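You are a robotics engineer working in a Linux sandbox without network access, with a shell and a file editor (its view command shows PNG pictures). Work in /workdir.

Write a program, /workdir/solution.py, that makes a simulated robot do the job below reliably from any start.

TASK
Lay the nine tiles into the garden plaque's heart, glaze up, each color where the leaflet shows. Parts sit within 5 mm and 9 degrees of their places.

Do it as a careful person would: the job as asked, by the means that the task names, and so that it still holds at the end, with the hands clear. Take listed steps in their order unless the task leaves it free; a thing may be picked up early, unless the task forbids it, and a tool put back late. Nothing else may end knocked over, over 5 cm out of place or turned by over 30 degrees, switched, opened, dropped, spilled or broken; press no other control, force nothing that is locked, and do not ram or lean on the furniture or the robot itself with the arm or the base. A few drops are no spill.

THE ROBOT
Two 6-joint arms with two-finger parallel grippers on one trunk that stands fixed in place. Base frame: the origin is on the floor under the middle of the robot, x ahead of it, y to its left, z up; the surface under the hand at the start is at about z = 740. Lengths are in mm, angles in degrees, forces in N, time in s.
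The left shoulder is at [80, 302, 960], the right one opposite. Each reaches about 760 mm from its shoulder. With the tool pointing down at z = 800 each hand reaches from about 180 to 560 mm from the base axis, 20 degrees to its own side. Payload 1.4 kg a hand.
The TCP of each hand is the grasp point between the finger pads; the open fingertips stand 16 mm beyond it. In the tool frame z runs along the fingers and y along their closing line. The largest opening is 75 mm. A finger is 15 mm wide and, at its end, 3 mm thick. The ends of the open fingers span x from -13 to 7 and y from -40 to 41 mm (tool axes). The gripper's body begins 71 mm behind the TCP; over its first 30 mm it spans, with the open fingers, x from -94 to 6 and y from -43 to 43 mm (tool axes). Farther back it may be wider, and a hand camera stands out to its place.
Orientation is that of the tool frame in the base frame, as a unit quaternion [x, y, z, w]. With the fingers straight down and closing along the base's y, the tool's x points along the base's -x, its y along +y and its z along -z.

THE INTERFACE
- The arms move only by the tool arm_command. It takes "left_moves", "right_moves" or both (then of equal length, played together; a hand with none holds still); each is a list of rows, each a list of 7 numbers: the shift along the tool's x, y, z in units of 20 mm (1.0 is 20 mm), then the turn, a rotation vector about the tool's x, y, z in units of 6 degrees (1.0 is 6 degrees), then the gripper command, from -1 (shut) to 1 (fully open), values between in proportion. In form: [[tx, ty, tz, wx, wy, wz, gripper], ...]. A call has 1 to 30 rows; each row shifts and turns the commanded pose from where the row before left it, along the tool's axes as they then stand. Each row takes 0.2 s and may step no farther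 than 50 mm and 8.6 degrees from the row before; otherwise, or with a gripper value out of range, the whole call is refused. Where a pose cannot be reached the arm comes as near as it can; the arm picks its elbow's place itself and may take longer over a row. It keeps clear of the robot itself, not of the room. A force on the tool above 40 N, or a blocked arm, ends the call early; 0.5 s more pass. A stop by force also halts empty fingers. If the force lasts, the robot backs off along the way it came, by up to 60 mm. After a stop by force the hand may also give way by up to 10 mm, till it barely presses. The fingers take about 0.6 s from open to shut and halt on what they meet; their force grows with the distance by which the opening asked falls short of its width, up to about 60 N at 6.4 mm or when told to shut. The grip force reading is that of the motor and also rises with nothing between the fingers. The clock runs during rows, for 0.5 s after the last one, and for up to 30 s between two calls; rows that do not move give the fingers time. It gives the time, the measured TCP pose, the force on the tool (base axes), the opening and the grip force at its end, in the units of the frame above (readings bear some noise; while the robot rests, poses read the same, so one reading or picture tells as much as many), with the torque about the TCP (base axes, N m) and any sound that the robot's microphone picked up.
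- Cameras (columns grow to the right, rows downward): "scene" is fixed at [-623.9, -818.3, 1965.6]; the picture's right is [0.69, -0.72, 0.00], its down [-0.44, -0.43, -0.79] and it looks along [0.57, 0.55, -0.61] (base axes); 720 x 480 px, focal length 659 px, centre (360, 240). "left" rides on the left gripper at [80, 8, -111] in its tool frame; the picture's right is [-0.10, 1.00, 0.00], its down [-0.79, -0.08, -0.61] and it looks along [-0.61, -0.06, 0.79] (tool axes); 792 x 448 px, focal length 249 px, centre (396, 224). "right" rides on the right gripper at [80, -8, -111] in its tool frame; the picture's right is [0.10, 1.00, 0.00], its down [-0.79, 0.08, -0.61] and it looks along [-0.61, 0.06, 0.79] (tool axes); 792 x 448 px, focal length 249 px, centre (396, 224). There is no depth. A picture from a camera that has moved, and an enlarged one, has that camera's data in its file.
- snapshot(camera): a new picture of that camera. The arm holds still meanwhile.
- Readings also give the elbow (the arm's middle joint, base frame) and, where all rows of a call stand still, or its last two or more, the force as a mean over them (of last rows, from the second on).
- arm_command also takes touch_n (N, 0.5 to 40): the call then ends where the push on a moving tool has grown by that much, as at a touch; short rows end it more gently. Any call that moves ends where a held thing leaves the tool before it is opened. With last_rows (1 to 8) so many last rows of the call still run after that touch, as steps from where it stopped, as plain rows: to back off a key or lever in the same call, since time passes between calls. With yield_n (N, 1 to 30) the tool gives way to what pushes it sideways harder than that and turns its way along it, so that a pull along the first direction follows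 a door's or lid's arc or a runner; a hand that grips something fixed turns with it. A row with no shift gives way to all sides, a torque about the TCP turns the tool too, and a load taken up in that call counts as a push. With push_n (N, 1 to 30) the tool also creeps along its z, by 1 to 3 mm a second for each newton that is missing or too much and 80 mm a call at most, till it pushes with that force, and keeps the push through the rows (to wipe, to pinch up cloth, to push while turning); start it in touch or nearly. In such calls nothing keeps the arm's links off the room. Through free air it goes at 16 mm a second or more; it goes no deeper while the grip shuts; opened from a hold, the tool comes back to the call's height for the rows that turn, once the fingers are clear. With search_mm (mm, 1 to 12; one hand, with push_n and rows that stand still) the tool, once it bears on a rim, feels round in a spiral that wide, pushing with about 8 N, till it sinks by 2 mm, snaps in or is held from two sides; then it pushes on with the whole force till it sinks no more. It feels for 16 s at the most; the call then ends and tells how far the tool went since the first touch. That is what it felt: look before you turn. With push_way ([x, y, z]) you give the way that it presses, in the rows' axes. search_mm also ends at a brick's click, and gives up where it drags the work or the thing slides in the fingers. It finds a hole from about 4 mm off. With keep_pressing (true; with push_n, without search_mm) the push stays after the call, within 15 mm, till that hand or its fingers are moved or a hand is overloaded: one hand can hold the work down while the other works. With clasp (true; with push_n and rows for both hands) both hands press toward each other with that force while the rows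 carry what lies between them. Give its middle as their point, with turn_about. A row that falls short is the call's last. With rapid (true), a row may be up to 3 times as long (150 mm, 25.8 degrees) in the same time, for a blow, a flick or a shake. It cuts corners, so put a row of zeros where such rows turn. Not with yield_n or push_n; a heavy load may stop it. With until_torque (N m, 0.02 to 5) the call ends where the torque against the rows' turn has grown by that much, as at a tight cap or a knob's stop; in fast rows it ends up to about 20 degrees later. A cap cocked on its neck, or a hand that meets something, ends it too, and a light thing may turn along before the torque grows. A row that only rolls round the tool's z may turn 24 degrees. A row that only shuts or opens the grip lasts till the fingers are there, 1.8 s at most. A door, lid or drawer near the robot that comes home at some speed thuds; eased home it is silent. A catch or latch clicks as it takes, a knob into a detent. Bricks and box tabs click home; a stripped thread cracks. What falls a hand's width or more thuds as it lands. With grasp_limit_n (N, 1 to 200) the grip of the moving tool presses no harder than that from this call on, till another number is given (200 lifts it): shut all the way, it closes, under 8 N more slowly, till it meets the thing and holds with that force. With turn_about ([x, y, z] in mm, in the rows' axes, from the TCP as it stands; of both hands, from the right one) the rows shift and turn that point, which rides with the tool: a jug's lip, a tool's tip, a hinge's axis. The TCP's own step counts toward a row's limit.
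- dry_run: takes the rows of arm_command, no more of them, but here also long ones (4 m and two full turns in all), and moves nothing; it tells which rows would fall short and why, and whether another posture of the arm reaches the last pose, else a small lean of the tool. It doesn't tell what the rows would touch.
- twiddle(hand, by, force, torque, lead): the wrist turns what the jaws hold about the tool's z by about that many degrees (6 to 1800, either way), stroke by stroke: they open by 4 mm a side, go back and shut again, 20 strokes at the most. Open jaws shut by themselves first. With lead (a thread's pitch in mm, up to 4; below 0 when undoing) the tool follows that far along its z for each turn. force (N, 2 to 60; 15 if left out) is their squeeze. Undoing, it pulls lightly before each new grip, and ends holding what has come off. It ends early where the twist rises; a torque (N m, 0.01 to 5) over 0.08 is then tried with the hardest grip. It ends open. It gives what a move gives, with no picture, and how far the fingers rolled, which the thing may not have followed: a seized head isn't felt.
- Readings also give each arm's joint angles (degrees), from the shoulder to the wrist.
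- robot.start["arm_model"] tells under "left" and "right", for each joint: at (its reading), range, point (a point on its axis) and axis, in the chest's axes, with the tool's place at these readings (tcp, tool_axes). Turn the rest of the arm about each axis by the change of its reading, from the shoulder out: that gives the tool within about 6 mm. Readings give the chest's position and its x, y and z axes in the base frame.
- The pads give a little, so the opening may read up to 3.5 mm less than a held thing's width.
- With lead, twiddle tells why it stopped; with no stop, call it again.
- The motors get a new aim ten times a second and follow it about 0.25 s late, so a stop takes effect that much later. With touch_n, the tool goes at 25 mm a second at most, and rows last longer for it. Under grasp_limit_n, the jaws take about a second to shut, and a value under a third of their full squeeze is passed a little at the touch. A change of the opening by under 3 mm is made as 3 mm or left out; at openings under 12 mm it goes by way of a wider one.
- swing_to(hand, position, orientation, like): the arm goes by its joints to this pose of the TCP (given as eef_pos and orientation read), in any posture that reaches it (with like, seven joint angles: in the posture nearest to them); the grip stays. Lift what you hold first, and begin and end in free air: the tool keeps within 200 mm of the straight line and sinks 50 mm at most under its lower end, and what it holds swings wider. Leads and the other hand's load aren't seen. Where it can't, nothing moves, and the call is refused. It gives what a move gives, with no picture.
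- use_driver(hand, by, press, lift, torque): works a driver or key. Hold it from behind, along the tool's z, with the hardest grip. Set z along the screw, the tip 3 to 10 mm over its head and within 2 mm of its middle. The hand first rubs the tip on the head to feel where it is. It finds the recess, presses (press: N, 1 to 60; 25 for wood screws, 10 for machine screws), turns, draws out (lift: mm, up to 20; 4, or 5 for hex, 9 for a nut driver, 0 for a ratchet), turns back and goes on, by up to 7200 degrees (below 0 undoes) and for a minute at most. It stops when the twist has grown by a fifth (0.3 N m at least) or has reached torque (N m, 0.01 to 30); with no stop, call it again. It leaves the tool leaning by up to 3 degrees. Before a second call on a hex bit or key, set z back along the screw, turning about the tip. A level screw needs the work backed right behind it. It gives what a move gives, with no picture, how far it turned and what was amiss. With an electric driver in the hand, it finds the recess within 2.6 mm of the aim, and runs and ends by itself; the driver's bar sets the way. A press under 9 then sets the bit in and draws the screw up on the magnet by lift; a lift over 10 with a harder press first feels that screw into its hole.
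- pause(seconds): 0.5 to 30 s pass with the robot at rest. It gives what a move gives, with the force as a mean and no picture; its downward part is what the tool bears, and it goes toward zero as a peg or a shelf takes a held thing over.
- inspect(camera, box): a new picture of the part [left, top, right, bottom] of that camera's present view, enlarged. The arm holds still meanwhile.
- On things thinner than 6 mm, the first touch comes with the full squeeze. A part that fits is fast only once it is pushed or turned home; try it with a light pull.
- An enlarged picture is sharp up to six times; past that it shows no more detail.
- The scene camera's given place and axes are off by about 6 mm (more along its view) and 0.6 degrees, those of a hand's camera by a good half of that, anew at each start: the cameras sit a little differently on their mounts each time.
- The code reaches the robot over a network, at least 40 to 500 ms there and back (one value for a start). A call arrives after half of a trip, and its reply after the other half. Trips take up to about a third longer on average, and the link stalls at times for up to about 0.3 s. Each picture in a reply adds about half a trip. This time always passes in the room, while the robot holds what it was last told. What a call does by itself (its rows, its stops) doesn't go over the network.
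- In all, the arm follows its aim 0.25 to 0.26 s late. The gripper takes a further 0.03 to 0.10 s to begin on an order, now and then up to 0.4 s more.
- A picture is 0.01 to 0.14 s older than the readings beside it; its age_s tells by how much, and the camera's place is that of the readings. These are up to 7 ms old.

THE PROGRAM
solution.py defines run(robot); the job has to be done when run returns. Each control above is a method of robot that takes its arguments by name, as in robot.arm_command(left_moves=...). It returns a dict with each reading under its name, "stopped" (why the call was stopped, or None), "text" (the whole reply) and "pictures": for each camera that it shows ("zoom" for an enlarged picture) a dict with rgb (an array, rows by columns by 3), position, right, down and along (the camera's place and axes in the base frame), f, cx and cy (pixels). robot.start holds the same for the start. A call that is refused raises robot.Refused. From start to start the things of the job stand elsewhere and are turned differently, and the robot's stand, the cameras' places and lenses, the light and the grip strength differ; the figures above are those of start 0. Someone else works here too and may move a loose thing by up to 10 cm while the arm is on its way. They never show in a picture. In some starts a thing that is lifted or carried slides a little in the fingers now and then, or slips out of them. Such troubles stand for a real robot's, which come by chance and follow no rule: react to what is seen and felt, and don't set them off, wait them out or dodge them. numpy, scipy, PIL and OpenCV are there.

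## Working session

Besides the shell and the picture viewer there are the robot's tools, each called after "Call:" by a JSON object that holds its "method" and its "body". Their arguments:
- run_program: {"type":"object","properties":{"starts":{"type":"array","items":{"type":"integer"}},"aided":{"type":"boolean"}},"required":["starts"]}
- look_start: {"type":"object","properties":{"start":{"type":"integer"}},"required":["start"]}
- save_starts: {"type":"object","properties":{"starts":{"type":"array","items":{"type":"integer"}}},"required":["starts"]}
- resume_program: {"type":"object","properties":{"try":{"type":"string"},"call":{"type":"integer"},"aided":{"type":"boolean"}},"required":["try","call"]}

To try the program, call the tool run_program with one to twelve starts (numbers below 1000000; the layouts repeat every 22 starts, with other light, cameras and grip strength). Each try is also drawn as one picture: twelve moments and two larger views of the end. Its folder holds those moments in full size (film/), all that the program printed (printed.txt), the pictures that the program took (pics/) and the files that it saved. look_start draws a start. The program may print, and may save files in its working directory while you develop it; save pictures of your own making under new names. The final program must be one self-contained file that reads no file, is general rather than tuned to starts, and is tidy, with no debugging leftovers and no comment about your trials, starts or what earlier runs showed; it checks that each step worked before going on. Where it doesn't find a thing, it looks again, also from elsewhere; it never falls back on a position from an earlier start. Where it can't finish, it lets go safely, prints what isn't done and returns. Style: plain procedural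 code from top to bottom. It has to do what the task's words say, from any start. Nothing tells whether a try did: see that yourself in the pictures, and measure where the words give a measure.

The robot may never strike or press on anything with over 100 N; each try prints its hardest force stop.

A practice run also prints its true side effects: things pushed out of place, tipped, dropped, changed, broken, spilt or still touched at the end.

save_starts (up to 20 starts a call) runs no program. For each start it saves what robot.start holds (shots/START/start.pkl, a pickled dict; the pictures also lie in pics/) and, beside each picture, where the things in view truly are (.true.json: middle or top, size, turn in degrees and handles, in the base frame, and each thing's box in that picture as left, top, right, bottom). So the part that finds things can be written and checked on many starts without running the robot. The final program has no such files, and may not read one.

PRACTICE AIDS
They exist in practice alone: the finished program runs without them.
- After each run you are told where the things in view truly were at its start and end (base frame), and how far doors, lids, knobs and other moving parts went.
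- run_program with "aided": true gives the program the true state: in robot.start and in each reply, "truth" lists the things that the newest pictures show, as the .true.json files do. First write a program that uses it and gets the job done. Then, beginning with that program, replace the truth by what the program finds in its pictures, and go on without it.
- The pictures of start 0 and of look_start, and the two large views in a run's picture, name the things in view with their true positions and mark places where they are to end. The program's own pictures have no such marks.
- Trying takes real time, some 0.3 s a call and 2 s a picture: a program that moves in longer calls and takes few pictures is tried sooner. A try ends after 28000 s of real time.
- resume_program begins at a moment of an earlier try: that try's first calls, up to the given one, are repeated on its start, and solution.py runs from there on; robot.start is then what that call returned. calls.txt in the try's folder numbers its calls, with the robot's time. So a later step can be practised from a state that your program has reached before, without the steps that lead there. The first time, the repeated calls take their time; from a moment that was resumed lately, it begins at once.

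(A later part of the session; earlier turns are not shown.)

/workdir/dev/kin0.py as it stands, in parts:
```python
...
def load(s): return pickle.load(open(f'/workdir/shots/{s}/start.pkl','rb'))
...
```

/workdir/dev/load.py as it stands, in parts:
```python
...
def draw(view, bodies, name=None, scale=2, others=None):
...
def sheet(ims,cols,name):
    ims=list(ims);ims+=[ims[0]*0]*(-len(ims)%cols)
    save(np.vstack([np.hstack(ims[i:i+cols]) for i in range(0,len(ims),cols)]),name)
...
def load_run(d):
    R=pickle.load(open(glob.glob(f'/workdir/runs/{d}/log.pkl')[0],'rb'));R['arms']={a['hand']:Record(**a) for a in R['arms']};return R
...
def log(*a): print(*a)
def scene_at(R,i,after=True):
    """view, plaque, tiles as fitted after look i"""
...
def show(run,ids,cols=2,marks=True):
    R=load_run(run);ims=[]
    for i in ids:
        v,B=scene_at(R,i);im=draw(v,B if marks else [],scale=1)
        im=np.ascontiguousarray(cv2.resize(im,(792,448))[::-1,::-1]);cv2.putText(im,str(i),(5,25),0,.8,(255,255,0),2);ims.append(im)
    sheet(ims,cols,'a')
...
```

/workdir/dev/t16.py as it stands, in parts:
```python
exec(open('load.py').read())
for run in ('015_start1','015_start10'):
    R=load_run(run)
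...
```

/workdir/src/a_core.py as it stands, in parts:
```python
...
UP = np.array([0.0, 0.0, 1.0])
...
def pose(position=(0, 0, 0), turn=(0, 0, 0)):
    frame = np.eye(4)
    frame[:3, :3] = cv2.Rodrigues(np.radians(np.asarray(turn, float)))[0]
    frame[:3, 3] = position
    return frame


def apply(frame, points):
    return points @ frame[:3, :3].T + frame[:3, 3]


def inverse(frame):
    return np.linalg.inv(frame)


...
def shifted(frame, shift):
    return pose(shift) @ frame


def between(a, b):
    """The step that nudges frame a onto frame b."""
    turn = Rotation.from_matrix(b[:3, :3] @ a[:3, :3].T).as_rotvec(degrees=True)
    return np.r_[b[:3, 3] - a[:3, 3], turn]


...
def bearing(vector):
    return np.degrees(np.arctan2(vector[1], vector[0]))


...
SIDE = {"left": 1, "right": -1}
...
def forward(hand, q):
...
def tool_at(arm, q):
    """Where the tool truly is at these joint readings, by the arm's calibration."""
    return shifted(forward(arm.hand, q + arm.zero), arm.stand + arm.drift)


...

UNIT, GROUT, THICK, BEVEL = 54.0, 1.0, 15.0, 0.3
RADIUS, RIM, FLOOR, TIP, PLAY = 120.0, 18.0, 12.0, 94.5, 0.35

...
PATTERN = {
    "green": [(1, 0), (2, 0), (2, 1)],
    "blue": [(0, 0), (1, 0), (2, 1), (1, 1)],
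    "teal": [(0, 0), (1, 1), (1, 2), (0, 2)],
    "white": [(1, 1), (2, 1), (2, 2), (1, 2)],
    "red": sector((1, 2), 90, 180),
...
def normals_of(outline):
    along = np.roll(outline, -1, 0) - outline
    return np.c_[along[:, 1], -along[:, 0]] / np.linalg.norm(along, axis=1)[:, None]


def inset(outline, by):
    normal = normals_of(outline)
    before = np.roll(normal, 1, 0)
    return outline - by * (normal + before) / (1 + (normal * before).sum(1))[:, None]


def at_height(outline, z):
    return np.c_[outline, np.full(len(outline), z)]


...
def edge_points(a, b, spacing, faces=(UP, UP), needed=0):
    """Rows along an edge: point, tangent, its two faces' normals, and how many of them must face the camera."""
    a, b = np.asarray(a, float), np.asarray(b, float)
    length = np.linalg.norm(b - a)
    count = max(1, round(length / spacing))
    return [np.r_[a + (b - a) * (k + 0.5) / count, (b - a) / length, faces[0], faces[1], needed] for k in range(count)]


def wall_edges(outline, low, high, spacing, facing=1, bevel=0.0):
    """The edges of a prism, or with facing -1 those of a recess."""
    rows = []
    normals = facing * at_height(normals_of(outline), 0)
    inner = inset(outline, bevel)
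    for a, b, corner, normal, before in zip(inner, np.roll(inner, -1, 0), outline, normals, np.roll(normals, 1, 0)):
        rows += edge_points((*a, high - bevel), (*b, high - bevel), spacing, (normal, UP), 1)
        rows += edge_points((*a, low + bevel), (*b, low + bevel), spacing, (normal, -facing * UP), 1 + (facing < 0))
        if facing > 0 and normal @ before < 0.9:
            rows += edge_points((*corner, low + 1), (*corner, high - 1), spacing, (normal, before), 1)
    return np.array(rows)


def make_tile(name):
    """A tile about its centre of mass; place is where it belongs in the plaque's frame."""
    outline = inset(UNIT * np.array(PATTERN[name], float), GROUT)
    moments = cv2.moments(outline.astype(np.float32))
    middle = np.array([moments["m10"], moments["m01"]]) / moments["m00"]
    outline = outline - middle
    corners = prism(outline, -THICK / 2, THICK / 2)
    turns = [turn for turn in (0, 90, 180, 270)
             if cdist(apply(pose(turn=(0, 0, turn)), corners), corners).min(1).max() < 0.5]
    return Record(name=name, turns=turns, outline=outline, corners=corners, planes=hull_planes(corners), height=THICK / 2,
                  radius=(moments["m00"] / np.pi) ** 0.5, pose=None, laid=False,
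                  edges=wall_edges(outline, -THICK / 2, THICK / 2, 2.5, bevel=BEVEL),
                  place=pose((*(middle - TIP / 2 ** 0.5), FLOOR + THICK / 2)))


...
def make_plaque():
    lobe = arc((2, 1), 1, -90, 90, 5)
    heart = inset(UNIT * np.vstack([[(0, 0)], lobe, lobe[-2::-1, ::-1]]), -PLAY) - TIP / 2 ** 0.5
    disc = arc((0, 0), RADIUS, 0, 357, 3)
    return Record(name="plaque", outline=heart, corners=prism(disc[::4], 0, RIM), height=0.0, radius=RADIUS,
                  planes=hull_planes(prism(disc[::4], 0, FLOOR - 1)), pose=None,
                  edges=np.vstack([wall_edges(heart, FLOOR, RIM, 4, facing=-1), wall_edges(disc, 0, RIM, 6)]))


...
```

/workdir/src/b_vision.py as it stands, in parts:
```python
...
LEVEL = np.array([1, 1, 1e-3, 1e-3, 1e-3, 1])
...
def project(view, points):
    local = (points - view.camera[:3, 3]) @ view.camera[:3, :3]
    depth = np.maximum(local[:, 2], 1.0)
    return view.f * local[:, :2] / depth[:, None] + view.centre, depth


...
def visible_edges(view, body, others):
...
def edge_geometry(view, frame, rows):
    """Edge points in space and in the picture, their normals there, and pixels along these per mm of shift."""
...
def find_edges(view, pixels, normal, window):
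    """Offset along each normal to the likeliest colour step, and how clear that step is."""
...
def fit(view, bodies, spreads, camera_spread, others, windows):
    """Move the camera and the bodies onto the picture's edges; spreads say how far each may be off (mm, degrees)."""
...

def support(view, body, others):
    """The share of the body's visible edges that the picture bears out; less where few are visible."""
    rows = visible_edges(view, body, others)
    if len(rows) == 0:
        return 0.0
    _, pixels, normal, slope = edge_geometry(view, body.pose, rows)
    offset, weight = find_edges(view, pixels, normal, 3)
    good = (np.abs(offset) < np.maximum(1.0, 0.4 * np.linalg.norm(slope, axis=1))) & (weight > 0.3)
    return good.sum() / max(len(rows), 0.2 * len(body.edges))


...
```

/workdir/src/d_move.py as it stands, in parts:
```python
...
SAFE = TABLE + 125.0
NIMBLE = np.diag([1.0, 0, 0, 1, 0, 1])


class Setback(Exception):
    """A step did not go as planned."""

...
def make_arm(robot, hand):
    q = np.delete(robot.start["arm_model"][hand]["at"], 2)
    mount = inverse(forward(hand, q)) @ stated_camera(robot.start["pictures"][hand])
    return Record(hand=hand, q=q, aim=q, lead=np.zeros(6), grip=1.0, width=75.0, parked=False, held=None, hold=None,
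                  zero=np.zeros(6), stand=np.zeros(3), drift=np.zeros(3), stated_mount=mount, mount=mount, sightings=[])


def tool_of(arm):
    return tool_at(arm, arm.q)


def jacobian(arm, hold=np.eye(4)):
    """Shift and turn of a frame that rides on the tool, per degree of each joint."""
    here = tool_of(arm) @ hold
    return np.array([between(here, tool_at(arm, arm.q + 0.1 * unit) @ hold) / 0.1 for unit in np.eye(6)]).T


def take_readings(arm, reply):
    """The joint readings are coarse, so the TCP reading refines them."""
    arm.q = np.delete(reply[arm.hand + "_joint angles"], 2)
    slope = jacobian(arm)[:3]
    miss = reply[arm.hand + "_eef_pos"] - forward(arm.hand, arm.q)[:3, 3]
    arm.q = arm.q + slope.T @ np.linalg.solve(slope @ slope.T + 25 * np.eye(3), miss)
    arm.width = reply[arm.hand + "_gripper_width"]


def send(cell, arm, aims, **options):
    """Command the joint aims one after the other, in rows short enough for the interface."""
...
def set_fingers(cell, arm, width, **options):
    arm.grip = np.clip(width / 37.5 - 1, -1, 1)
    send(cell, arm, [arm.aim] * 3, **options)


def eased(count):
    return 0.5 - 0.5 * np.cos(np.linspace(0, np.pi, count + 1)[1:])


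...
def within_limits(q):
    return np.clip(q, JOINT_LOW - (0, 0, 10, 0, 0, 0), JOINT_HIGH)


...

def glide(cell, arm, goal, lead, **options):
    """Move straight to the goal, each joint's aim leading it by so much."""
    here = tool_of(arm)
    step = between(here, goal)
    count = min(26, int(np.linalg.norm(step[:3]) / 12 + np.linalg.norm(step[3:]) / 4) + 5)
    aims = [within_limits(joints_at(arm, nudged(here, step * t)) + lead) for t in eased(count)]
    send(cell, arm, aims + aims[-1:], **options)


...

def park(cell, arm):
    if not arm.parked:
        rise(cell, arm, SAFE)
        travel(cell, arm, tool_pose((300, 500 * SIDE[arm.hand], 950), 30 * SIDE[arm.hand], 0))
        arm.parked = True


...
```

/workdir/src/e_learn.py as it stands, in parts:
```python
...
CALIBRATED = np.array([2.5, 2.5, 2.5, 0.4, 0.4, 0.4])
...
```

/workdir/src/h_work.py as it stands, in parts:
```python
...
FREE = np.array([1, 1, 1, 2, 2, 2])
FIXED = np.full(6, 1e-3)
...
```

```bash
cd /workdir/dev && cat > t17.py <<'EOF'
exec(open('load.py').read())
from collections import defaultdict
S=defaultdict(list);P=defaultdict(list)
for run in ('016_start10','016_start3'):
    q0,D=pickle.load(open(f'../runs/{run}/log.pkl','rb'));print(q0)
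    for tag,b,a in D:
        for i,h in enumerate(SIDE):
            dq=a[i][0]-b[i][0];lead=a[i][1]-a[i][0];dz=forward(h,a[i][0])[2,3]-forward(h,b[i][0])[2,3]
            if tag[0]=='pulse': P[tag[1]].append(dz)
            else: S[tag].append((run,i,np.r_[lead[1:4],dq[2],(forward(h,a[i][0])-forward(h,a[i][1]))[2,3],dz]))
for k,v in S.items():
    g=defaultdict(list)
    for r,i,x in v:g[r,i].append(x)
    print('%-14s'%(k,),'lead2',np.array([np.mean(x,0)[0] for x in g.values()]),'lead4',np.array([np.mean(x,0)[2] for x in g.values()]),'dq3',np.array([np.mean(x,0)[3] for x in g.values()]),'z-aim',np.array([np.mean(x,0)[4] for x in g.values()]).round(1),'sd',np.sqrt(np.mean([np.var(x,0,ddof=1) for x in g.values()],0)))
for k in sorted(P): print(k,np.array(P[k]).round(1))
EOF
python3 t17.py
```

```text
[array([  7.28,  38.15,  90.07,  24.37,  84.07, -11.27]), array([ 7.02, 43.56, 84.75, 13.72, 88.16, -2.35])]
[array([  7.28,  38.15,  90.07,  24.37,  84.07, -11.27]), array([ 7.02, 43.56, 84.75, 13.72, 88.16, -2.35])]
up             lead2 [-0.87 -1.09 -0.93 -0.98] lead4 [0.94 0.76 0.54 0.46] dq3 [ 0.1  -0.02  0.14 -0.05] z-aim [-7.  -9.3 -8.4 -8.7] sd [0.16 0.16 0.3  0.16 1.42 6.57]
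shiver         lead2 [0.03 0.04 0.07 0.03] lead4 [0.21 0.08 0.02 0.25] dq3 [ 0.15 -0.01  0.01  0.15] z-aim [-1.  -0.4 -0.3 -1. ] sd [0.03 0.11 0.16 0.11 0.55 0.54]
('e4', 1.6)    lead2 [1.01 1.01 0.95 0.95] lead4 [-0.12 -0.21 -0.29 -0.06] dq3 [0.2  0.04 0.14 0.14] z-aim [6.4 7.9 5.9 7. ] sd [0.19 0.13 0.22 0.13 1.37 1.22]
('e8', 1.6)    lead2 [1.04 0.87 1.12 1.01] lead4 [ 0.05 -0.44  0.1   0.04] dq3 [0.28 0.01 0.27 0.25] z-aim [6.6 6.3 7.1 7. ] sd [0.13 0.2  0.23 0.2  0.9  1.41]
('e14', 1.6)   lead2 [0.91 0.87 0.88 0.88] lead4 [ 0.01 -0.44 -0.03 -0.12] dq3 [0.15 0.03 0.15 0.07] z-aim [6.1 6.1 5.6 6.6] sd [0.1  0.15 0.21 0.15 1.32 1.46]
('out7', 1.6)  lead2 [1.   0.98 0.92 0.99] lead4 [ 0.03 -0.27 -0.17  0.03] dq3 [ 0.17  0.02 -0.01  0.21] z-aim [6.9 7.6 6.5 7.1] sd [0.12 0.11 0.24 0.11 0.96 1.  ]
('lin4', 1.6)  lead2 [0.92 0.87 0.93 0.97] lead4 [-0.14 -0.25  0.02 -0.05] dq3 [0.12 0.02 0.2  0.25] z-aim [6.1 6.7 5.8 6.5] sd [0.08 0.21 0.28 0.21 0.58 0.74]
('e4', 3.2)    lead2 [1.03 0.87 0.96 0.88] lead4 [ 0.03 -0.27  0.02 -0.13] dq3 [0.31 0.02 0.17 0.27] z-aim [6.4 6.6 6.2 5.4] sd [0.14 0.15 0.24 0.15 1.26 1.22]
('e8', 3.2)    lead2 [0.92 0.87 1.03 0.92] lead4 [ 0.06 -0.34 -0.01 -0.2 ] dq3 [0.29 0.01 0.14 0.14] z-aim [5.6 6.5 7.  6.4] sd [0.1  0.18 0.26 0.18 1.04 1.11]
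('e14', 3.2)   lead2 [1.06 0.79 1.07 0.91] lead4 [ 0.15 -0.37  0.02 -0.07] dq3 [0.35 0.   0.18 0.24] z-aim [6.6 5.8 7.2 5.9] sd [0.14 0.18 0.2  0.18 1.   1.35]
('out7', 3.2)  lead2 [1.02 0.96 1.14 0.91] lead4 [-0.12 -0.59  0.19 -0.03] dq3 [0.25 0.12 0.43 0.25] z-aim [6.3 6.  6.7 6. ] sd [0.14 0.19 0.19 0.19 1.19 1.57]
('lin4', 3.2)  lead2 [1.02 0.98 1.03 0.93] lead4 [ 0.01 -0.31  0.17  0.09] dq3 [0.31 0.04 0.27 0.24] z-aim [6.2 7.4 6.5 6.5] sd [0.2  0.1  0.18 0.1  1.71 1.29]
-2.3 [3.9 5.8 3.4 7.2 5.2 2.8 2.3 3.6 6.3 2.6 2.5 3.7 6.9 6.5 4.8 1.6]
-1.9 [ 2.1  1.5  1.3 -0.5  1.   1.4  1.9  1.1  3.1  2.4  3.7  1.5  4.2  0.5  3.3  4.8]
-1.6 [ 0.9  0.1 -0.4 -0.4 -0.5  1.   0.6 -0.3  0.9 -0.8 -0.5  0.1  2.6  0.8  0.5  0.9]
-1.3 [-1.   0.1 -1.7  0.1 -0.1  0.   0.8  0.5  1.1 -0.1 -0.5 -2.4  0.1  0.1 -0.2  0.7]
-1.0 [ 0.1 -0.3 -0.  -0.1 -1.2 -0.3 -1.1 -0.2 -0.7 -0.3 -0.1 -2.2  0.  -0.3 -0.2 -2.5]
1.0 [ 0.4  0.6 -0.3 -0.1  0.2  0.2  0.5  0.1 -0.5  0.  -0.4 -2.2 -0.8 -0.6 -0.  -0.5]
1.3 [ 0.  -0.  -1.   0.5 -0.1 -2.   0.3 -1.3 -1.7 -0.6 -1.3 -0.9 -0.3  1.2 -0.6 -0.6]
1.6 [-1.1 -0.8 -2.5 -1.8 -0.6 -2.4 -0.7 -1.2 -1.1 -1.1 -1.7 -1.4 -2.3 -2.3 -0.3 -0.5]
1.9 [-1.3 -2.2 -2.5 -1.1 -1.5 -3.5 -1.6 -2.9 -3.1 -2.8 -0.2 -1.7 -4.2 -2.2 -0.7 -2.9]
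2.3 [-6.3 -5.5 -4.  -2.7 -5.7 -8.3 -3.6 -3.1 -4.6 -8.6 -3.6 -2.9 -6.1 -3.1 -2.7 -4.3]
```

```bash
cd /workdir/dev && grep -E "look" ../runs/015_start1/log.txt | awk '{printf "%s:%s:%s ", $1,$3,$5}' | cut -d' ' -f22- ; python3 -c "
exec(open('load.py').read())
show('015_start1',[26,27,31,32,62,66])"
```

```text
132.0:21:f=248 158.3:22:f=686 166.7:23:f=943 182.1:24:f=248 189.5:25:f=706 196.2:26:f=714 200.9:27:f=526 224.2:28:f=492 232.6:29:f=492 246.7:30:f=248 251.3:31:f=380 255.9:32:f=449 272.2:33:f=506 280.5:34:f=470 295.5:35:f=248 309.6:36:f=371 315.5:37:f=372 321.0:38:f=437 340.5:39:f=599 347.4:40:f=790 358.9:41:f=248 365.0:42:f=588 372.3:43:f=590 374.1:44:f=590 380.1:45:f=590 382.0:46:f=590 383.9:47:f=590 394.6:48:f=590 406.3:49:f=585 408.2:50:f=590 410.0:51:f=592 413.2:52:f=588 418.1:53:f=506 435.6:54:f=672 444.1:55:f=696 460.2:56:f=675 484.2:57:f=724 491.0:58:f=1065 501.6:59:f=248 510.7:60:f=802 516.7:61:f=794 518.6:62:f=794 522.0:63:f=794 523.9:64:f=794 528.9:65:f=553 Traceback (most recent call last):
  File "<string>", line 3, in <module>
    show('015_start1',[26,27,31,32,62,66])
    ~~~~^^^^^^^^^^^^^^^^^^^^^^^^^^^^^^^^^^
  File "<string>", line 53, in show
  File "<string>", line 40, in scene_at
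  File "<string>", line 33, in view_of
IndexError: list index out of range
```

View /workdir/tmp/a.png

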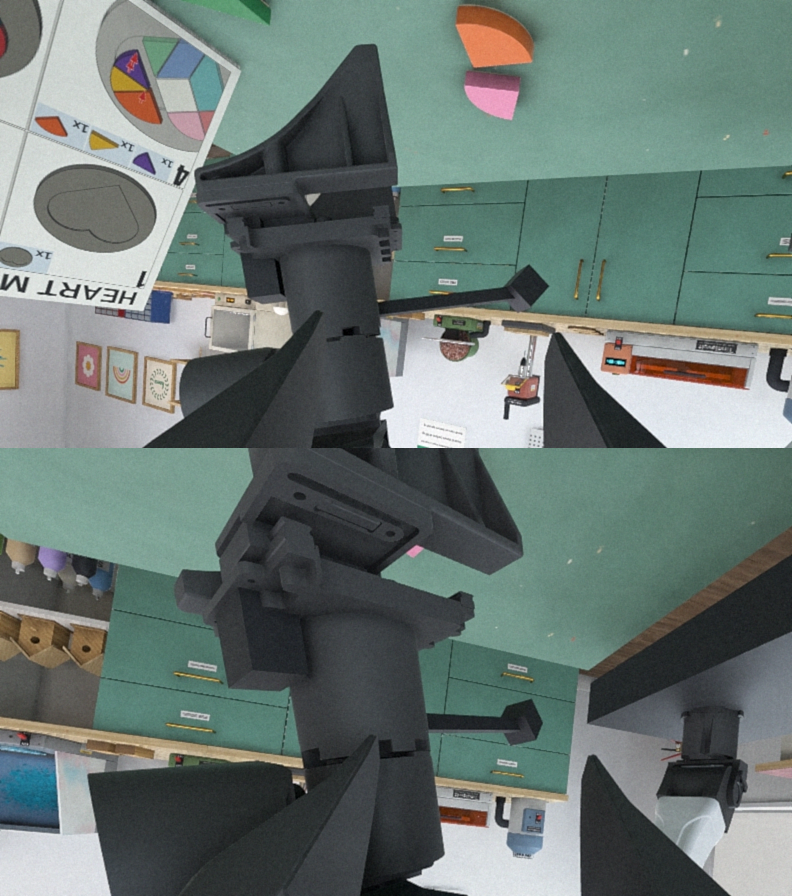

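```bash
cd /workdir/dev && python3 -c "
exec(open('load.py').read())
show('015_start1',[26,27,31,59,60,64])"
```

```text
(no output)
```

View /workdir/tmp/a.png

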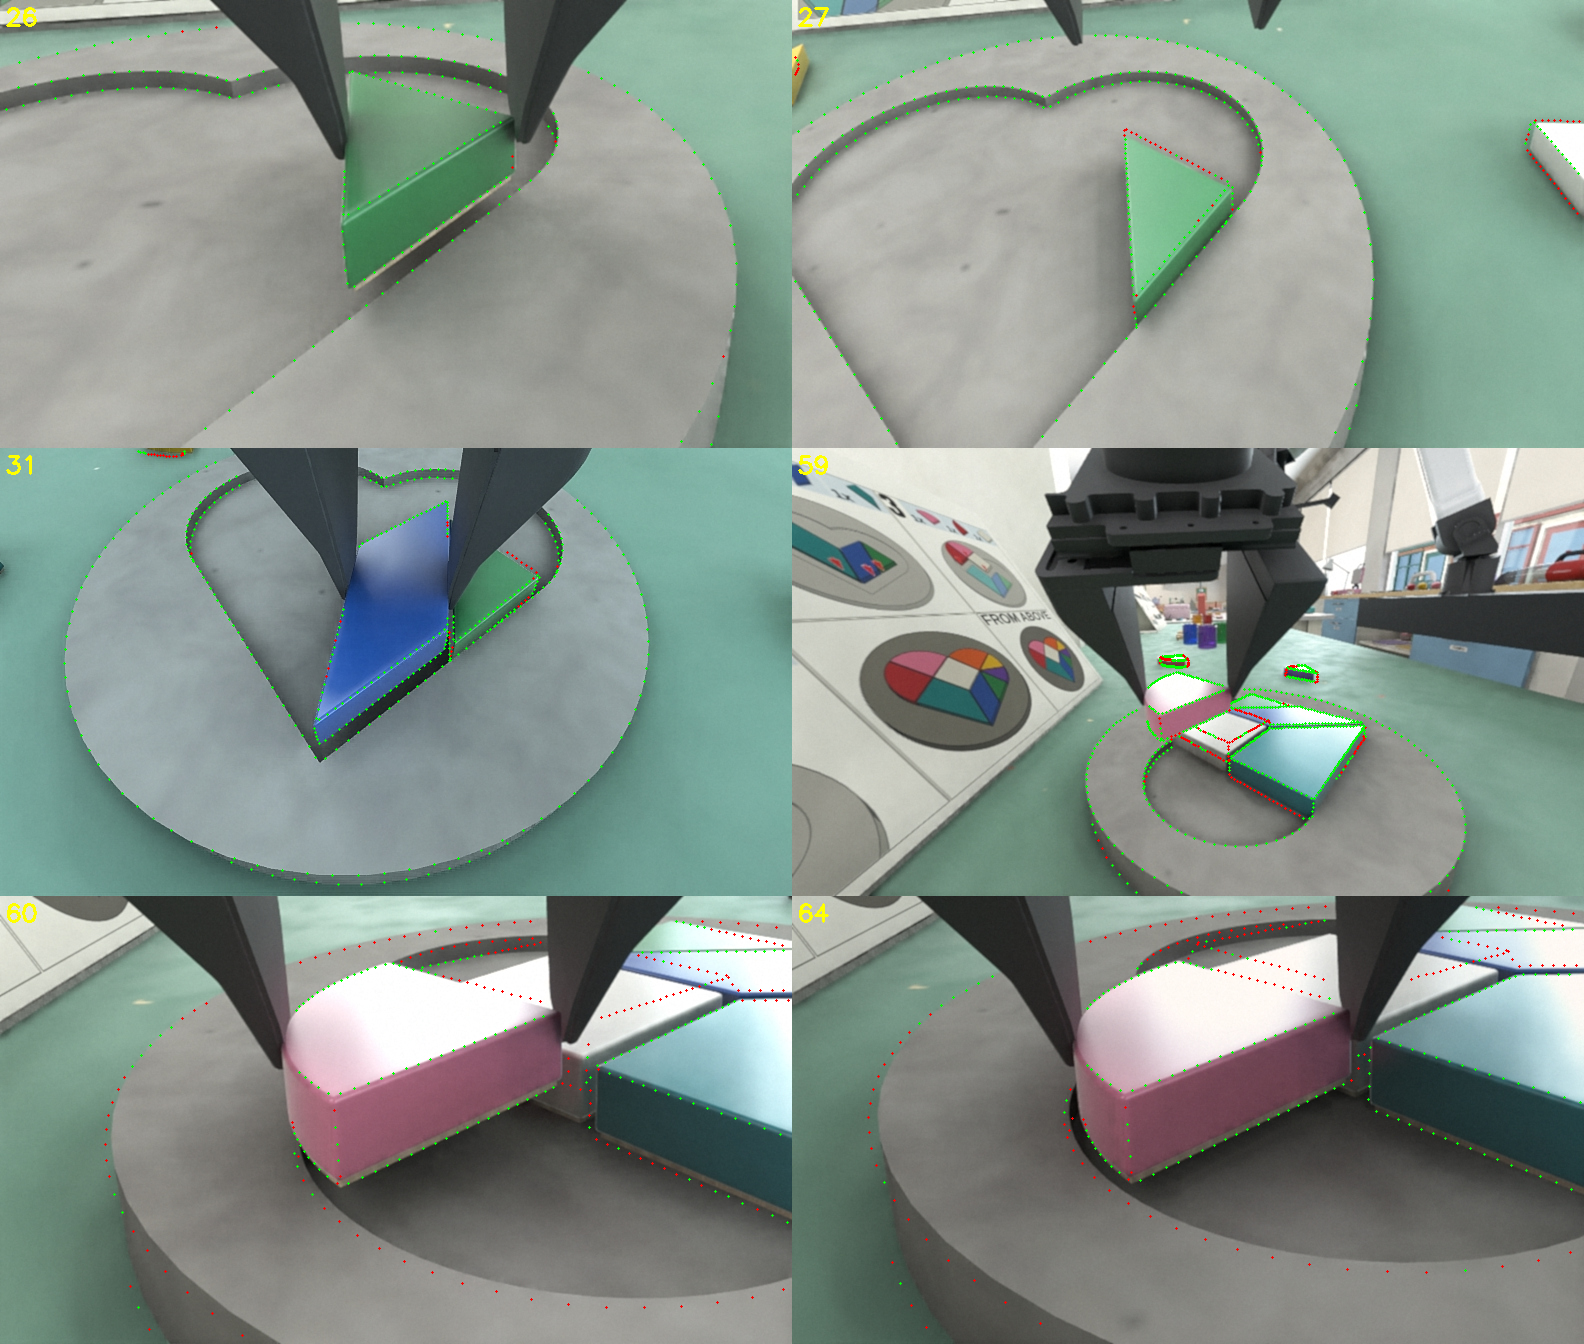

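```bash
cd /workdir/dev && python3 -c "
exec(open('load.py').read())
R=load_run('015_start1');ims=[]
for i,(x,y) in ((26,(330,190)),(60,(270,180)),(58,(300,120)),(40,(250,150))):
    v,B=scene_at(R,i);im=v.image.astype(np.uint8)[::-1,::-1]
    ims.append(cv2.resize(im[y:y+150,x:x+220],None,fx=3.5,fy=3.5,interpolation=cv2.INTER_CUBIC) if i in(26,60) else cv2.resize(im,(770,525)))
sheet(ims,2,'a')"
```

```text
(no output)
```

View /workdir/tmp/a.png

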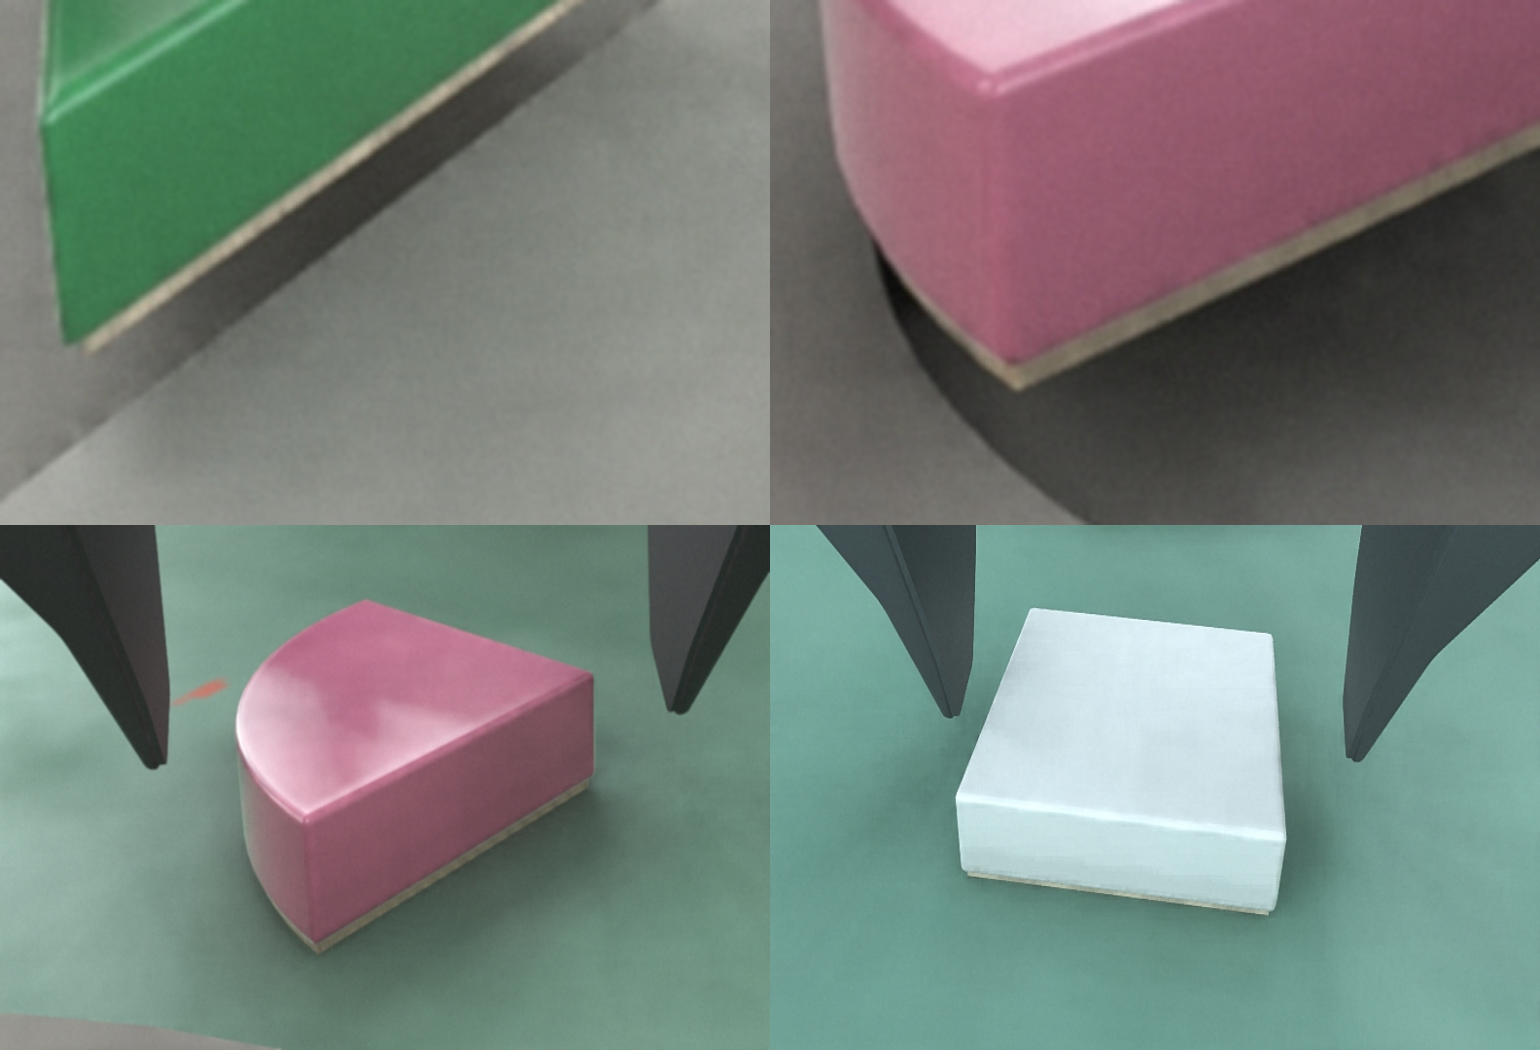

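```bash
cd /workdir/dev && cat > t18.py <<'EOF'
exec(open('load.py').read())
# stacked gradient profiles across each class of edge, in mm
items=[]
for run in ('015_start1','015_start10'):
    R=load_run(run)
    for l in open(f'../runs/{run}/log.txt'):
        w=l.split()
        if w[1]=='look': i=int(w[2]);f=float(w[4][2:])
        if w[1] in('watch','held') and f>560 and float(w[3])>0.8: items.append((R,i,w[2]))
print(len(items))
def edges(t,b,z0,f,grow=0):
    o=inset(t.outline,-grow);rows=[]
    N=at_height(normals_of(o),0);I=inset(o,b);F=inset(o,f)
    for a,c,fa,fc,n in zip(I,np.roll(I,-1,0),F,np.roll(F,-1,0),N):
        rows+=edge_points((*a,7.5-b),(*c,7.5-b),1.5,(n,UP),1)
        rows+=edge_points((*a,-7.5+z0),(*c,-7.5+z0),1.5,(n,-UP),1)
        m=n*0.85-UP*0.53
        rows+=edge_points((*fa,-7.5),(*fc,-7.5),1.5,(m,m),1)
    V=t.edges[np.abs(t.edges[:,5])>.9]
    return np.vstack([rows,V[V[:,2]>-5]])
def classes(v,t,rows):
    ray=apply(inverse(t.pose),v.camera[:3,3])-rows[:,:3];ray/=np.linalg.norm(ray,axis=1)[:,None]
    n=sum((ray*rows[:,k:k+3]).sum(1)>0.03 for k in(6,9))
    return np.where(np.abs(rows[:,5])>.9,np.where(n==1,4,5),np.where(rows[:,2]>6,np.where(n==1,0,1),np.where(rows[:,2]<-7.4,3,2)))
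names='topsil crease glazelow foot vertsil vertcrease'.split()
V=[]
for R,i,n in items[::2]:
    v,B=scene_at(R,i);V.append((v,[b for b in B if b.name==n][0]))
for b,z0,f in ((.3,1.5,.8),(.3,2.0,.8),(.3,2.3,.5),(.3,2.0,.5),(.2,2.0,.8),(.4,2.0,.8)):
    res=[[] for _ in names];sup=[]
    for v,t0 in V:
        t=make_tile(t0.name);t.pose=t0.pose;t.edges=edges(t,b,z0,f);full=t.edges
        c=classes(v,t,full);t.edges=full[(c!=1)&(c!=5)]
        fit(v,[t],[3*FREE],FIXED,[],(6,4,3,2));t.edges=full
        rows=visible_edges(v,t,[]);pts,px,nrm,slope=edge_geometry(v,t.pose,rows);off,w=find_edges(v,px,nrm,5)
        mid=project(v,t.pose[None,:3,3])[0][0];sg=np.sign(((px-mid)*nrm).sum(1));mm=off*sg/np.linalg.norm(slope,axis=1)
        c=classes(v,t,rows)
        for k in range(6):
            ok=(c==k)&(w>.4)
            if ok.sum()>3: res[k].append(np.median(mm[ok]))
    print(b,z0,f,' | '.join('%s %.2f+-%.2f'%(n,np.median(r),np.std(r)) for n,r in zip(names,res)))
EOF
python3 t18.py
```

```text
50
0.3 1.5 0.8 topsil 0.00+-0.01 | crease 0.01+-0.22 | glazelow 0.00+-0.16 | foot 0.00+-0.15 | vertsil -0.41+-0.29 | vertcrease -0.01+-0.21
0.3 2.0 0.8 topsil 0.00+-0.00 | crease -0.04+-0.22 | glazelow 0.01+-0.23 | foot -0.00+-0.11 | vertsil -0.50+-0.31 | vertcrease 0.04+-0.22
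0.3 2.3 0.5 topsil 0.00+-0.00 | crease 0.02+-0.24 | glazelow 0.01+-0.20 | foot -0.00+-0.04 | vertsil -0.53+-0.29 | vertcrease -0.37+-0.30
0.3 2.0 0.5 topsil 0.00+-0.00 | crease -0.01+-0.23 | glazelow 0.01+-0.21 | foot -0.00+-0.06 | vertsil -0.50+-0.26 | vertcrease -0.15+-0.28
0.2 2.0 0.8 topsil -0.00+-0.01 | crease -0.06+-0.20 | glazelow 0.01+-0.21 | foot -0.00+-0.05 | vertsil -0.36+-0.29 | vertcrease -0.06+-0.23
0.4 2.0 0.8 topsil 0.00+-0.00 | crease -0.04+-0.22 | glazelow 0.01+-0.25 | foot -0.00+-0.13 | vertsil -0.49+-0.28 | vertcrease -0.24+-0.25
```

```bash
cd /workdir/dev && cat > t19.py <<'EOF'
src=open('t18.py').read();exec(src[:src.index('for b,z0,f in')])
def edges(t,b,z0,f,r,bl):
    o=t.outline;rows=[]
    N=at_height(normals_of(o),0);I=inset(o,b);F=inset(o,f);L=inset(o,bl);C=inset(o,r)
    for k,n in enumerate(N):
        k2=(k+1)%len(o)
        rows+=edge_points((*I[k],7.5-b),(*I[k2],7.5-b),1.5,(n,UP),1)
        rows+=edge_points((*L[k],-7.5+z0),(*L[k2],-7.5+z0),1.5,(n,-UP),1)
        m=n*0.85-UP*0.53
        rows+=edge_points((*F[k],-7.5),(*F[k2],-7.5),1.5,(m,m),1)
        if n@N[k-1]<.9:
            d=(n+N[k-1])[:2];c=C[k]+r*d/np.linalg.norm(d)
            rows+=edge_points((*c,-5),(*c,6),1.5,(n,N[k-1]),1)
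    return np.array(rows)
def score(p,verbose=False):
    tot=[];res=[[] for _ in names]
    for v,t0 in V[::2]:
        t=make_tile(t0.name);t.pose=t0.pose;full=t.edges=edges(t,*p)
        c=classes(v,t,full);t.edges=full[(c!=1)&(c!=5)]
        best=None
        for dz in(0,-1):
            t.pose=shifted(t0.pose,dz*UP);fit(v,[t],[3*FREE],FIXED,[],(6,4,3,2))
            rows=visible_edges(v,t,[]);pts,px,nrm,slope=edge_geometry(v,t.pose,rows);off,w=find_edges(v,px,nrm,5)
            e=np.minimum(np.abs(off)/np.linalg.norm(slope,axis=1),.5)[w>.3].mean()
            if best is None or e<best: best=e
        tot.append(best)
    return np.mean(tot)
p=[.3,2.0,.8,.8,.3];s=score(p);print(p,s)
for rnd in range(2):
    for k,vals in enumerate(((.15,.25,.35,.45),(1.3,1.6,1.9,2.2,2.5),(.3,.5,.8,1.1),(.5,.8,1.1),(0,.15,.3,.5))):
        out=[]
        for x in vals:
            q=list(p);q[k]=x;out.append(score(q))
        p[k]=vals[int(np.argmin(out))];print(k,vals,np.array(out)*100,p,flush=True)
EOF
time python3 t19.py
```

```text
50
[0.3, 2.0, 0.8, 0.8, 0.3] 0.08229973368748399
0 (0.15, 0.25, 0.35, 0.45) [8.18 8.14 8.09 8.29] [0.35, 2.0, 0.8, 0.8, 0.3]
1 (1.3, 1.6, 1.9, 2.2, 2.5) [8.29 7.56 7.79 9.   9.03] [0.35, 1.6, 0.8, 0.8, 0.3]
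2 (0.3, 0.5, 0.8, 1.1) [8.26 7.78 7.53 8.25] [0.35, 1.6, 0.8, 0.8, 0.3]
3 (0.5, 0.8, 1.1) [8.11 7.54 7.22] [0.35, 1.6, 0.8, 1.1, 0.3]
4 (0, 0.15, 0.3, 0.5) [8.23 7.37 7.22 7.87] [0.35, 1.6, 0.8, 1.1, 0.3]
0 (0.15, 0.25, 0.35, 0.45) [7.25 7.48 7.22 7.44] [0.35, 1.6, 0.8, 1.1, 0.3]
1 (1.3, 1.6, 1.9, 2.2, 2.5) [8.01 7.22 7.57 9.07 8.73] [0.35, 1.6, 0.8, 1.1, 0.3]
2 (0.3, 0.5, 0.8, 1.1) [8.11 8.06 7.22 8.01] [0.35, 1.6, 0.8, 1.1, 0.3]
3 (0.5, 0.8, 1.1) [8.11 7.53 7.22] [0.35, 1.6, 0.8, 1.1, 0.3]
4 (0, 0.15, 0.3, 0.5) [8.23 7.39 7.22 7.85] [0.35, 1.6, 0.8, 1.1, 0.3]
real	0m41.092s
user	0m40.808s
sys	0m0.244s
```

```bash
cd /workdir && ls runs/015_start1 runs/015_start1/film | head -40; du -sh runs; df -h . | tail -1; cd dev; python3 -c "
exec(open('load.py').read())
for n in PATTERN: print(n,(pose((515,0,740),(0,0,-45))@make_tile(n).place)[:3,3])"
```

```text
runs/015_start1:
calls.txt
film
film.png
log.pkl
log.txt
pics
printed.txt
solution.py

runs/015_start1/film:
00_0s.png
01_30s.png
02_54s.png
03_86s.png
04_112s.png
05_154s.png
06_185s.png
07_238s.png
08_295s.png
09_367s.png
10_436s.png
11_529s.png
689M	runs
/dev/vda        252G  2.2G   79G   3% /
green [496.87 -51.11 759.5 ]
blue [477.78 -19.09 759.5 ]
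teal [484.43  29.8  759.5 ]
white [535.05   0.   759.5 ]
red [535.05  70.57 759.5 ]
pink [567.44  38.18 759.5 ]
purple [521.53 -70.83 759.5 ]
yellow [548.57 -70.83 759.5 ]
orange [567.44 -38.18 759.5 ]
```

```bash
cd /workdir && python3 - <<'EOF'
p='src/a_core.py'; s=open(p).read()
s=s.replace('''UNIT, GROUT, THICK, BEVEL = 54.0, 1.0, 15.0, 0.3
''','''UNIT, GROUT, THICK, ROUNDING, FOOT = 54.0, 1.0, 15.0, 1.0, 1.3
''')
old=s[s.index('def wall_edges'):s.index('def make_tile')]
new='''def ring_edges(outline, z, spacing, faces, needed):
    return [row for a, b, pair in zip(outline, np.roll(outline, -1, 0), faces)
            for row in edge_points((*a, z), (*b, z), spacing, pair, needed)]


def wall_edges(outline, low, high, spacing, facing):
    """The edges of a prism, or with facing -1 those of a recess."""
    normals = facing * at_height(normals_of(outline), 0)
    return (ring_edges(outline, high, spacing, [(n, UP) for n in normals], 1)
            + ring_edges(outline, low, spacing, [(n, -facing * UP) for n in normals], 1 + (facing < 0)))


def tile_edges(outline):
    """The edges of a glazed body with rounded corners, and those of its bare foot."""
    normals, bevel = at_height(normals_of(outline), 0), 0.3 * ROUNDING
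    rows = wall_edges(inset(outline, bevel), FOOT + bevel - THICK / 2, THICK / 2 - bevel, 2.5, 1)
    rows += ring_edges(inset(outline, 0.8 * ROUNDING), -THICK / 2, 4, [[0.85 * n - 0.53 * UP] * 2 for n in normals], 1)
    for centre, normal, before in zip(inset(outline, ROUNDING), normals, np.roll(normals, 1, 0)):
        if normal @ before < 0.9:
            corner = centre + ROUNDING * (normal + before)[:2] / np.linalg.norm(normal + before)
            rows += edge_points((*corner, 2.5 - THICK / 2), (*corner, THICK / 2 - 1.5), 2.5, (normal, before), 1)
    return np.array(rows)


'''
s=s.replace(old,new)
s=s.replace('''edges=wall_edges(outline, -THICK / 2, THICK / 2, 2.5, bevel=BEVEL),''','''edges=tile_edges(outline),''')
s=s.replace('''edges=np.vstack([wall_edges(heart, FLOOR, RIM, 4, facing=-1), wall_edges(disc, 0, RIM, 6)]))''','''edges=np.array(wall_edges(heart, FLOOR, RIM, 4, -1) + wall_edges(disc, 0, RIM, 6, 1)))''')
open(p,'w').write(s)

p='src/d_move.py'; s=open(p).read()
old=s[s.index('def glide'):s.index('def park')]
new='''def sag(arm):
    """How far each joint's aim has to lie from its reading for friction to hold nothing."""
    return SAG + (arm.held.radius ** 2 if arm.held else 0) * SAG_PER_LOAD


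def hoist(cell, arm, goal, hold=np.eye(4)):
    """Take a frame that rides on the tool up or down to the goal; the elbow, which would stick and slip, rests."""
    q = arm.q.copy()
    for _ in range(4):
        miss = between(tool_at(arm, q) @ hold, goal)[[0, 1, 2, 5]]
        q[[0, 1, 3, 5]] += np.linalg.solve(jacobian(arm, q, hold)[np.ix_([0, 1, 2, 5], [0, 1, 3, 5])], miss)
    start = np.where((0, 1, 1, 1, 0, 0), arm.q + sag(arm) + np.sign(q - arm.q) * FRICTION, arm.aim)
    aims = [within_limits(start + (q - arm.q) * t) for t in eased(int(abs(q[1] - arm.q[1]) / 1.5) + 4)]
    send(cell, arm, aims + aims[-1:])


def rise(cell, arm, height):
    """Take the TCP straight up to the height, if it is lower."""
    tool = tool_of(arm)
    if tool[2, 3] < height - 8:
        hoist(cell, arm, shifted(tool, (height - tool[2, 3]) * UP))


def trim(cell, arm, goal, hold, across, upward, rounds=8):
    """Bring a frame that rides on the tool to the goal, within so many mm across and upward.

    The light joints move it across while a shiver frees them of friction; a jolt of the shoulder sets its height.
    """
    for _ in range(rounds):
        miss, slope = between(tool_of(arm) @ hold, goal), jacobian(arm, arm.q, hold)
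        if np.hypot(*miss[:2]) < across and abs(miss[2]) < upward and abs(miss[5]) < across:
            return
        step = np.clip(miss[2] / slope[2, 1], -0.7, 0.7) * (abs(miss[2]) > 0.8 * upward)
        miss, slope = (miss - step * slope[:, 1])[[0, 1, 5]], slope[[0, 1, 5]]
        aim = arm.aim + 0.8 * NIMBLE @ slope.T @ np.linalg.solve(slope @ NIMBLE @ slope.T, miss)
        aim[1:3] = (arm.q + sag(arm))[1:3]
        jolt = 1.4 * np.sign(step) + 1.7 * step
        send(cell, arm, [within_limits(aim + (0, j, 0, 0, 0, shiver))
                         for j, shiver in ((jolt, 1), (step, -1), (step, 0.7), (step, 0))])


'''
s=s.replace(old,new)
s=s.replace('''NIMBLE = np.diag([1.0, 0, 0, 1, 0, 1])
''','''NIMBLE = np.diag([1.0, 0, 0, 1, 0, 1])
FRICTION = np.array([0, 0.95, 0, 0.35, 0, 0])
SAG = np.array([0, -0.05, -0.3, 0.25, 0, 0])
SAG_PER_LOAD = np.array([0, -0.35, -0.3, -0.3, 0, 0]) / 1000
''')
s=s.replace("lead=np.zeros(6), ","")
s=s.replace('''def jacobian(arm, hold=np.eye(4)):
    """Shift and turn of a frame that rides on the tool, per degree of each joint."""
    here = tool_of(arm) @ hold
    return np.array([between(here, tool_at(arm, arm.q + 0.1 * unit) @ hold) / 0.1 for unit in np.eye(6)]).T''','''def jacobian(arm, q, hold=np.eye(4)):
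    """Shift and turn of a frame that rides on the tool, per degree of each joint."""
    here = tool_at(arm, q) @ hold
    return np.array([between(here, tool_at(arm, q + 0.1 * unit) @ hold) / 0.1 for unit in np.eye(6)]).T''')
s=s.replace("slope = jacobian(arm)[:3]","slope = jacobian(arm, arm.q)[:3]")
s=s.replace('''    arm.grip = np.clip(width / 37.5 - 1, -1, 1)
    send(cell, arm, [arm.aim] * 3, **options)''','''    arm.grip = np.clip(width / 37.5 - 1, -1, 1)
    send(cell, arm, [np.where((0, 1, 1, 0, 0, 0), arm.q + sag(arm), arm.aim)] * 3, **options)''')
open(p,'w').write(s)

p='src/b_vision.py'; s=open(p).read()
s=s.replace('''def support(view, body, others):''','''def narrowing(view, point, reach):
    """Search windows in pixels that narrow down from reach mm at the point."""
    widest = min(30.0, reach * view.f / project(view, point[None])[1][0])
    return np.geomspace(max(widest, 4), 2, 3 + int(widest > 6) + int(widest > 12))


def support(view, body, others):''')
open(p,'w').write(s)
EOF
cd dev && python3 -c "
exec(open('load.py').read())
for n in PATTERN:
    t=make_tile(n);c=(t.outline.min(0)+t.outline.max(0))/2
    print(n,apply(pose((0,0,740),(0,0,-45))@t.place,np.r_[c,0])[:2].round(1),end='; ')
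print()
# floor height and plaque dims
for run in ('015_start1','015_start10'):
    R=load_run(run)
    for l in open(f'../runs/{run}/log.txt'):
        w=l.split()
        if w[1]=='look': i=int(w[2])
        if w[1]=='EXAMINE':
            v,B=scene_at(R,i);P=B[0];t=[b for b in B if b.name==w[2]][0];o=[b for b in B[1:] if b.laid or b is t]
            for b in o: b.pose=pose((*b.pose[:2,3],759.5),(0,0,bearing(b.pose[:3,0])))
            fit(v,[P],[FIXED],CALIBRATED,[P]+o,narrowing(v,P.pose[:3,3],5));out=[]
            for b in o:
                fit(v,[b],[3*LEVEL],FIXED,[P]+o,narrowing(v,b.pose[:3,3],4));s0=support(v,b,[P]+o);fit(v,[b],[3*FREE],FIXED,[P]+o,(4,3,2))
                out.append('%s %.2f %.2f z%.1f'%(b.name[:2],s0,support(v,b,[P]+o),b.pose[2,3]))
            print(i,'%.2f'%support(v,P,[P]+o),' | '.join(out))
"
```

```text
green [-18.1 -39.2]; blue [-37.2 -19.1]; teal [-36.7  19.6]; white [20.1  0. ]; red [20.1 76.3]; pink [58.2 38.2]; purple [ 13.8 -71.1]; yellow [ 26.3 -71.1]; orange [ 58.2 -38.2]; 
27 1.00 gr 0.96 0.99 z760.2
32 0.94 gr 0.75 0.75 z759.9 | bl 0.79 0.98 z761.5
38 0.96 gr 0.82 0.97 z761.0 | bl 0.70 0.95 z762.0 | te 0.96 0.97 z760.4
53 0.93 gr 0.90 0.85 z759.5 | bl 0.77 0.75 z759.8 | te 0.97 0.99 z760.1 | wh 0.66 0.72 z760.8
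65 0.97 gr 0.97 0.97 z759.0 | bl 0.99 0.99 z759.4 | te 0.83 0.82 z759.5 | wh 0.99 1.00 z760.1 | pi 0.90 0.95 z760.4
35 0.88 gr 0.69 0.98 z762.0
42 0.92 gr 0.54 0.67 z759.0 | bl 0.81 1.00 z762.0
48 0.93 gr 0.50 0.53 z759.5 | bl 0.61 0.82 z761.7 | te 1.00 0.98 z760.6
64 0.88 gr 0.40 0.38 z759.5 | bl 0.74 0.98 z760.0 | te 0.82 0.84 z760.0 | wh 0.99 0.99 z760.8
73 0.96 gr 0.74 0.74 z759.4 | bl 0.46 0.44 z759.5 | te 0.93 0.98 z760.8 | wh 0.94 1.00 z760.7 | re 0.86 0.91 z760.4
```

```bash
cd /workdir/dev && cat > t20.py <<'EOF'
exec(open('load.py').read())
R=load_run('015_start10');ims=[]
for i,n in ((35,'green'),(42,'blue'),(48,'teal'),(73,'red')):
    v,B=scene_at(R,i);P=B[0];o=[b for b in B[1:] if b.laid or b.name==n]
    for b in o: b.pose=pose((*b.pose[:2,3],759.5),(0,0,bearing(b.pose[:3,0])))
    fit(v,[P],[FIXED],CALIBRATED,[P]+o,narrowing(v,P.pose[:3,3],5))
    for b in o: fit(v,[b],[3*LEVEL],FIXED,[P]+o,narrowing(v,b.pose[:3,3],4))
    ims.append(draw(v,[P]+o,scale=1)[::-1,::-1])
sheet(ims,2,'a')
EOF
python3 t20.py
```

```text
(no output)
```

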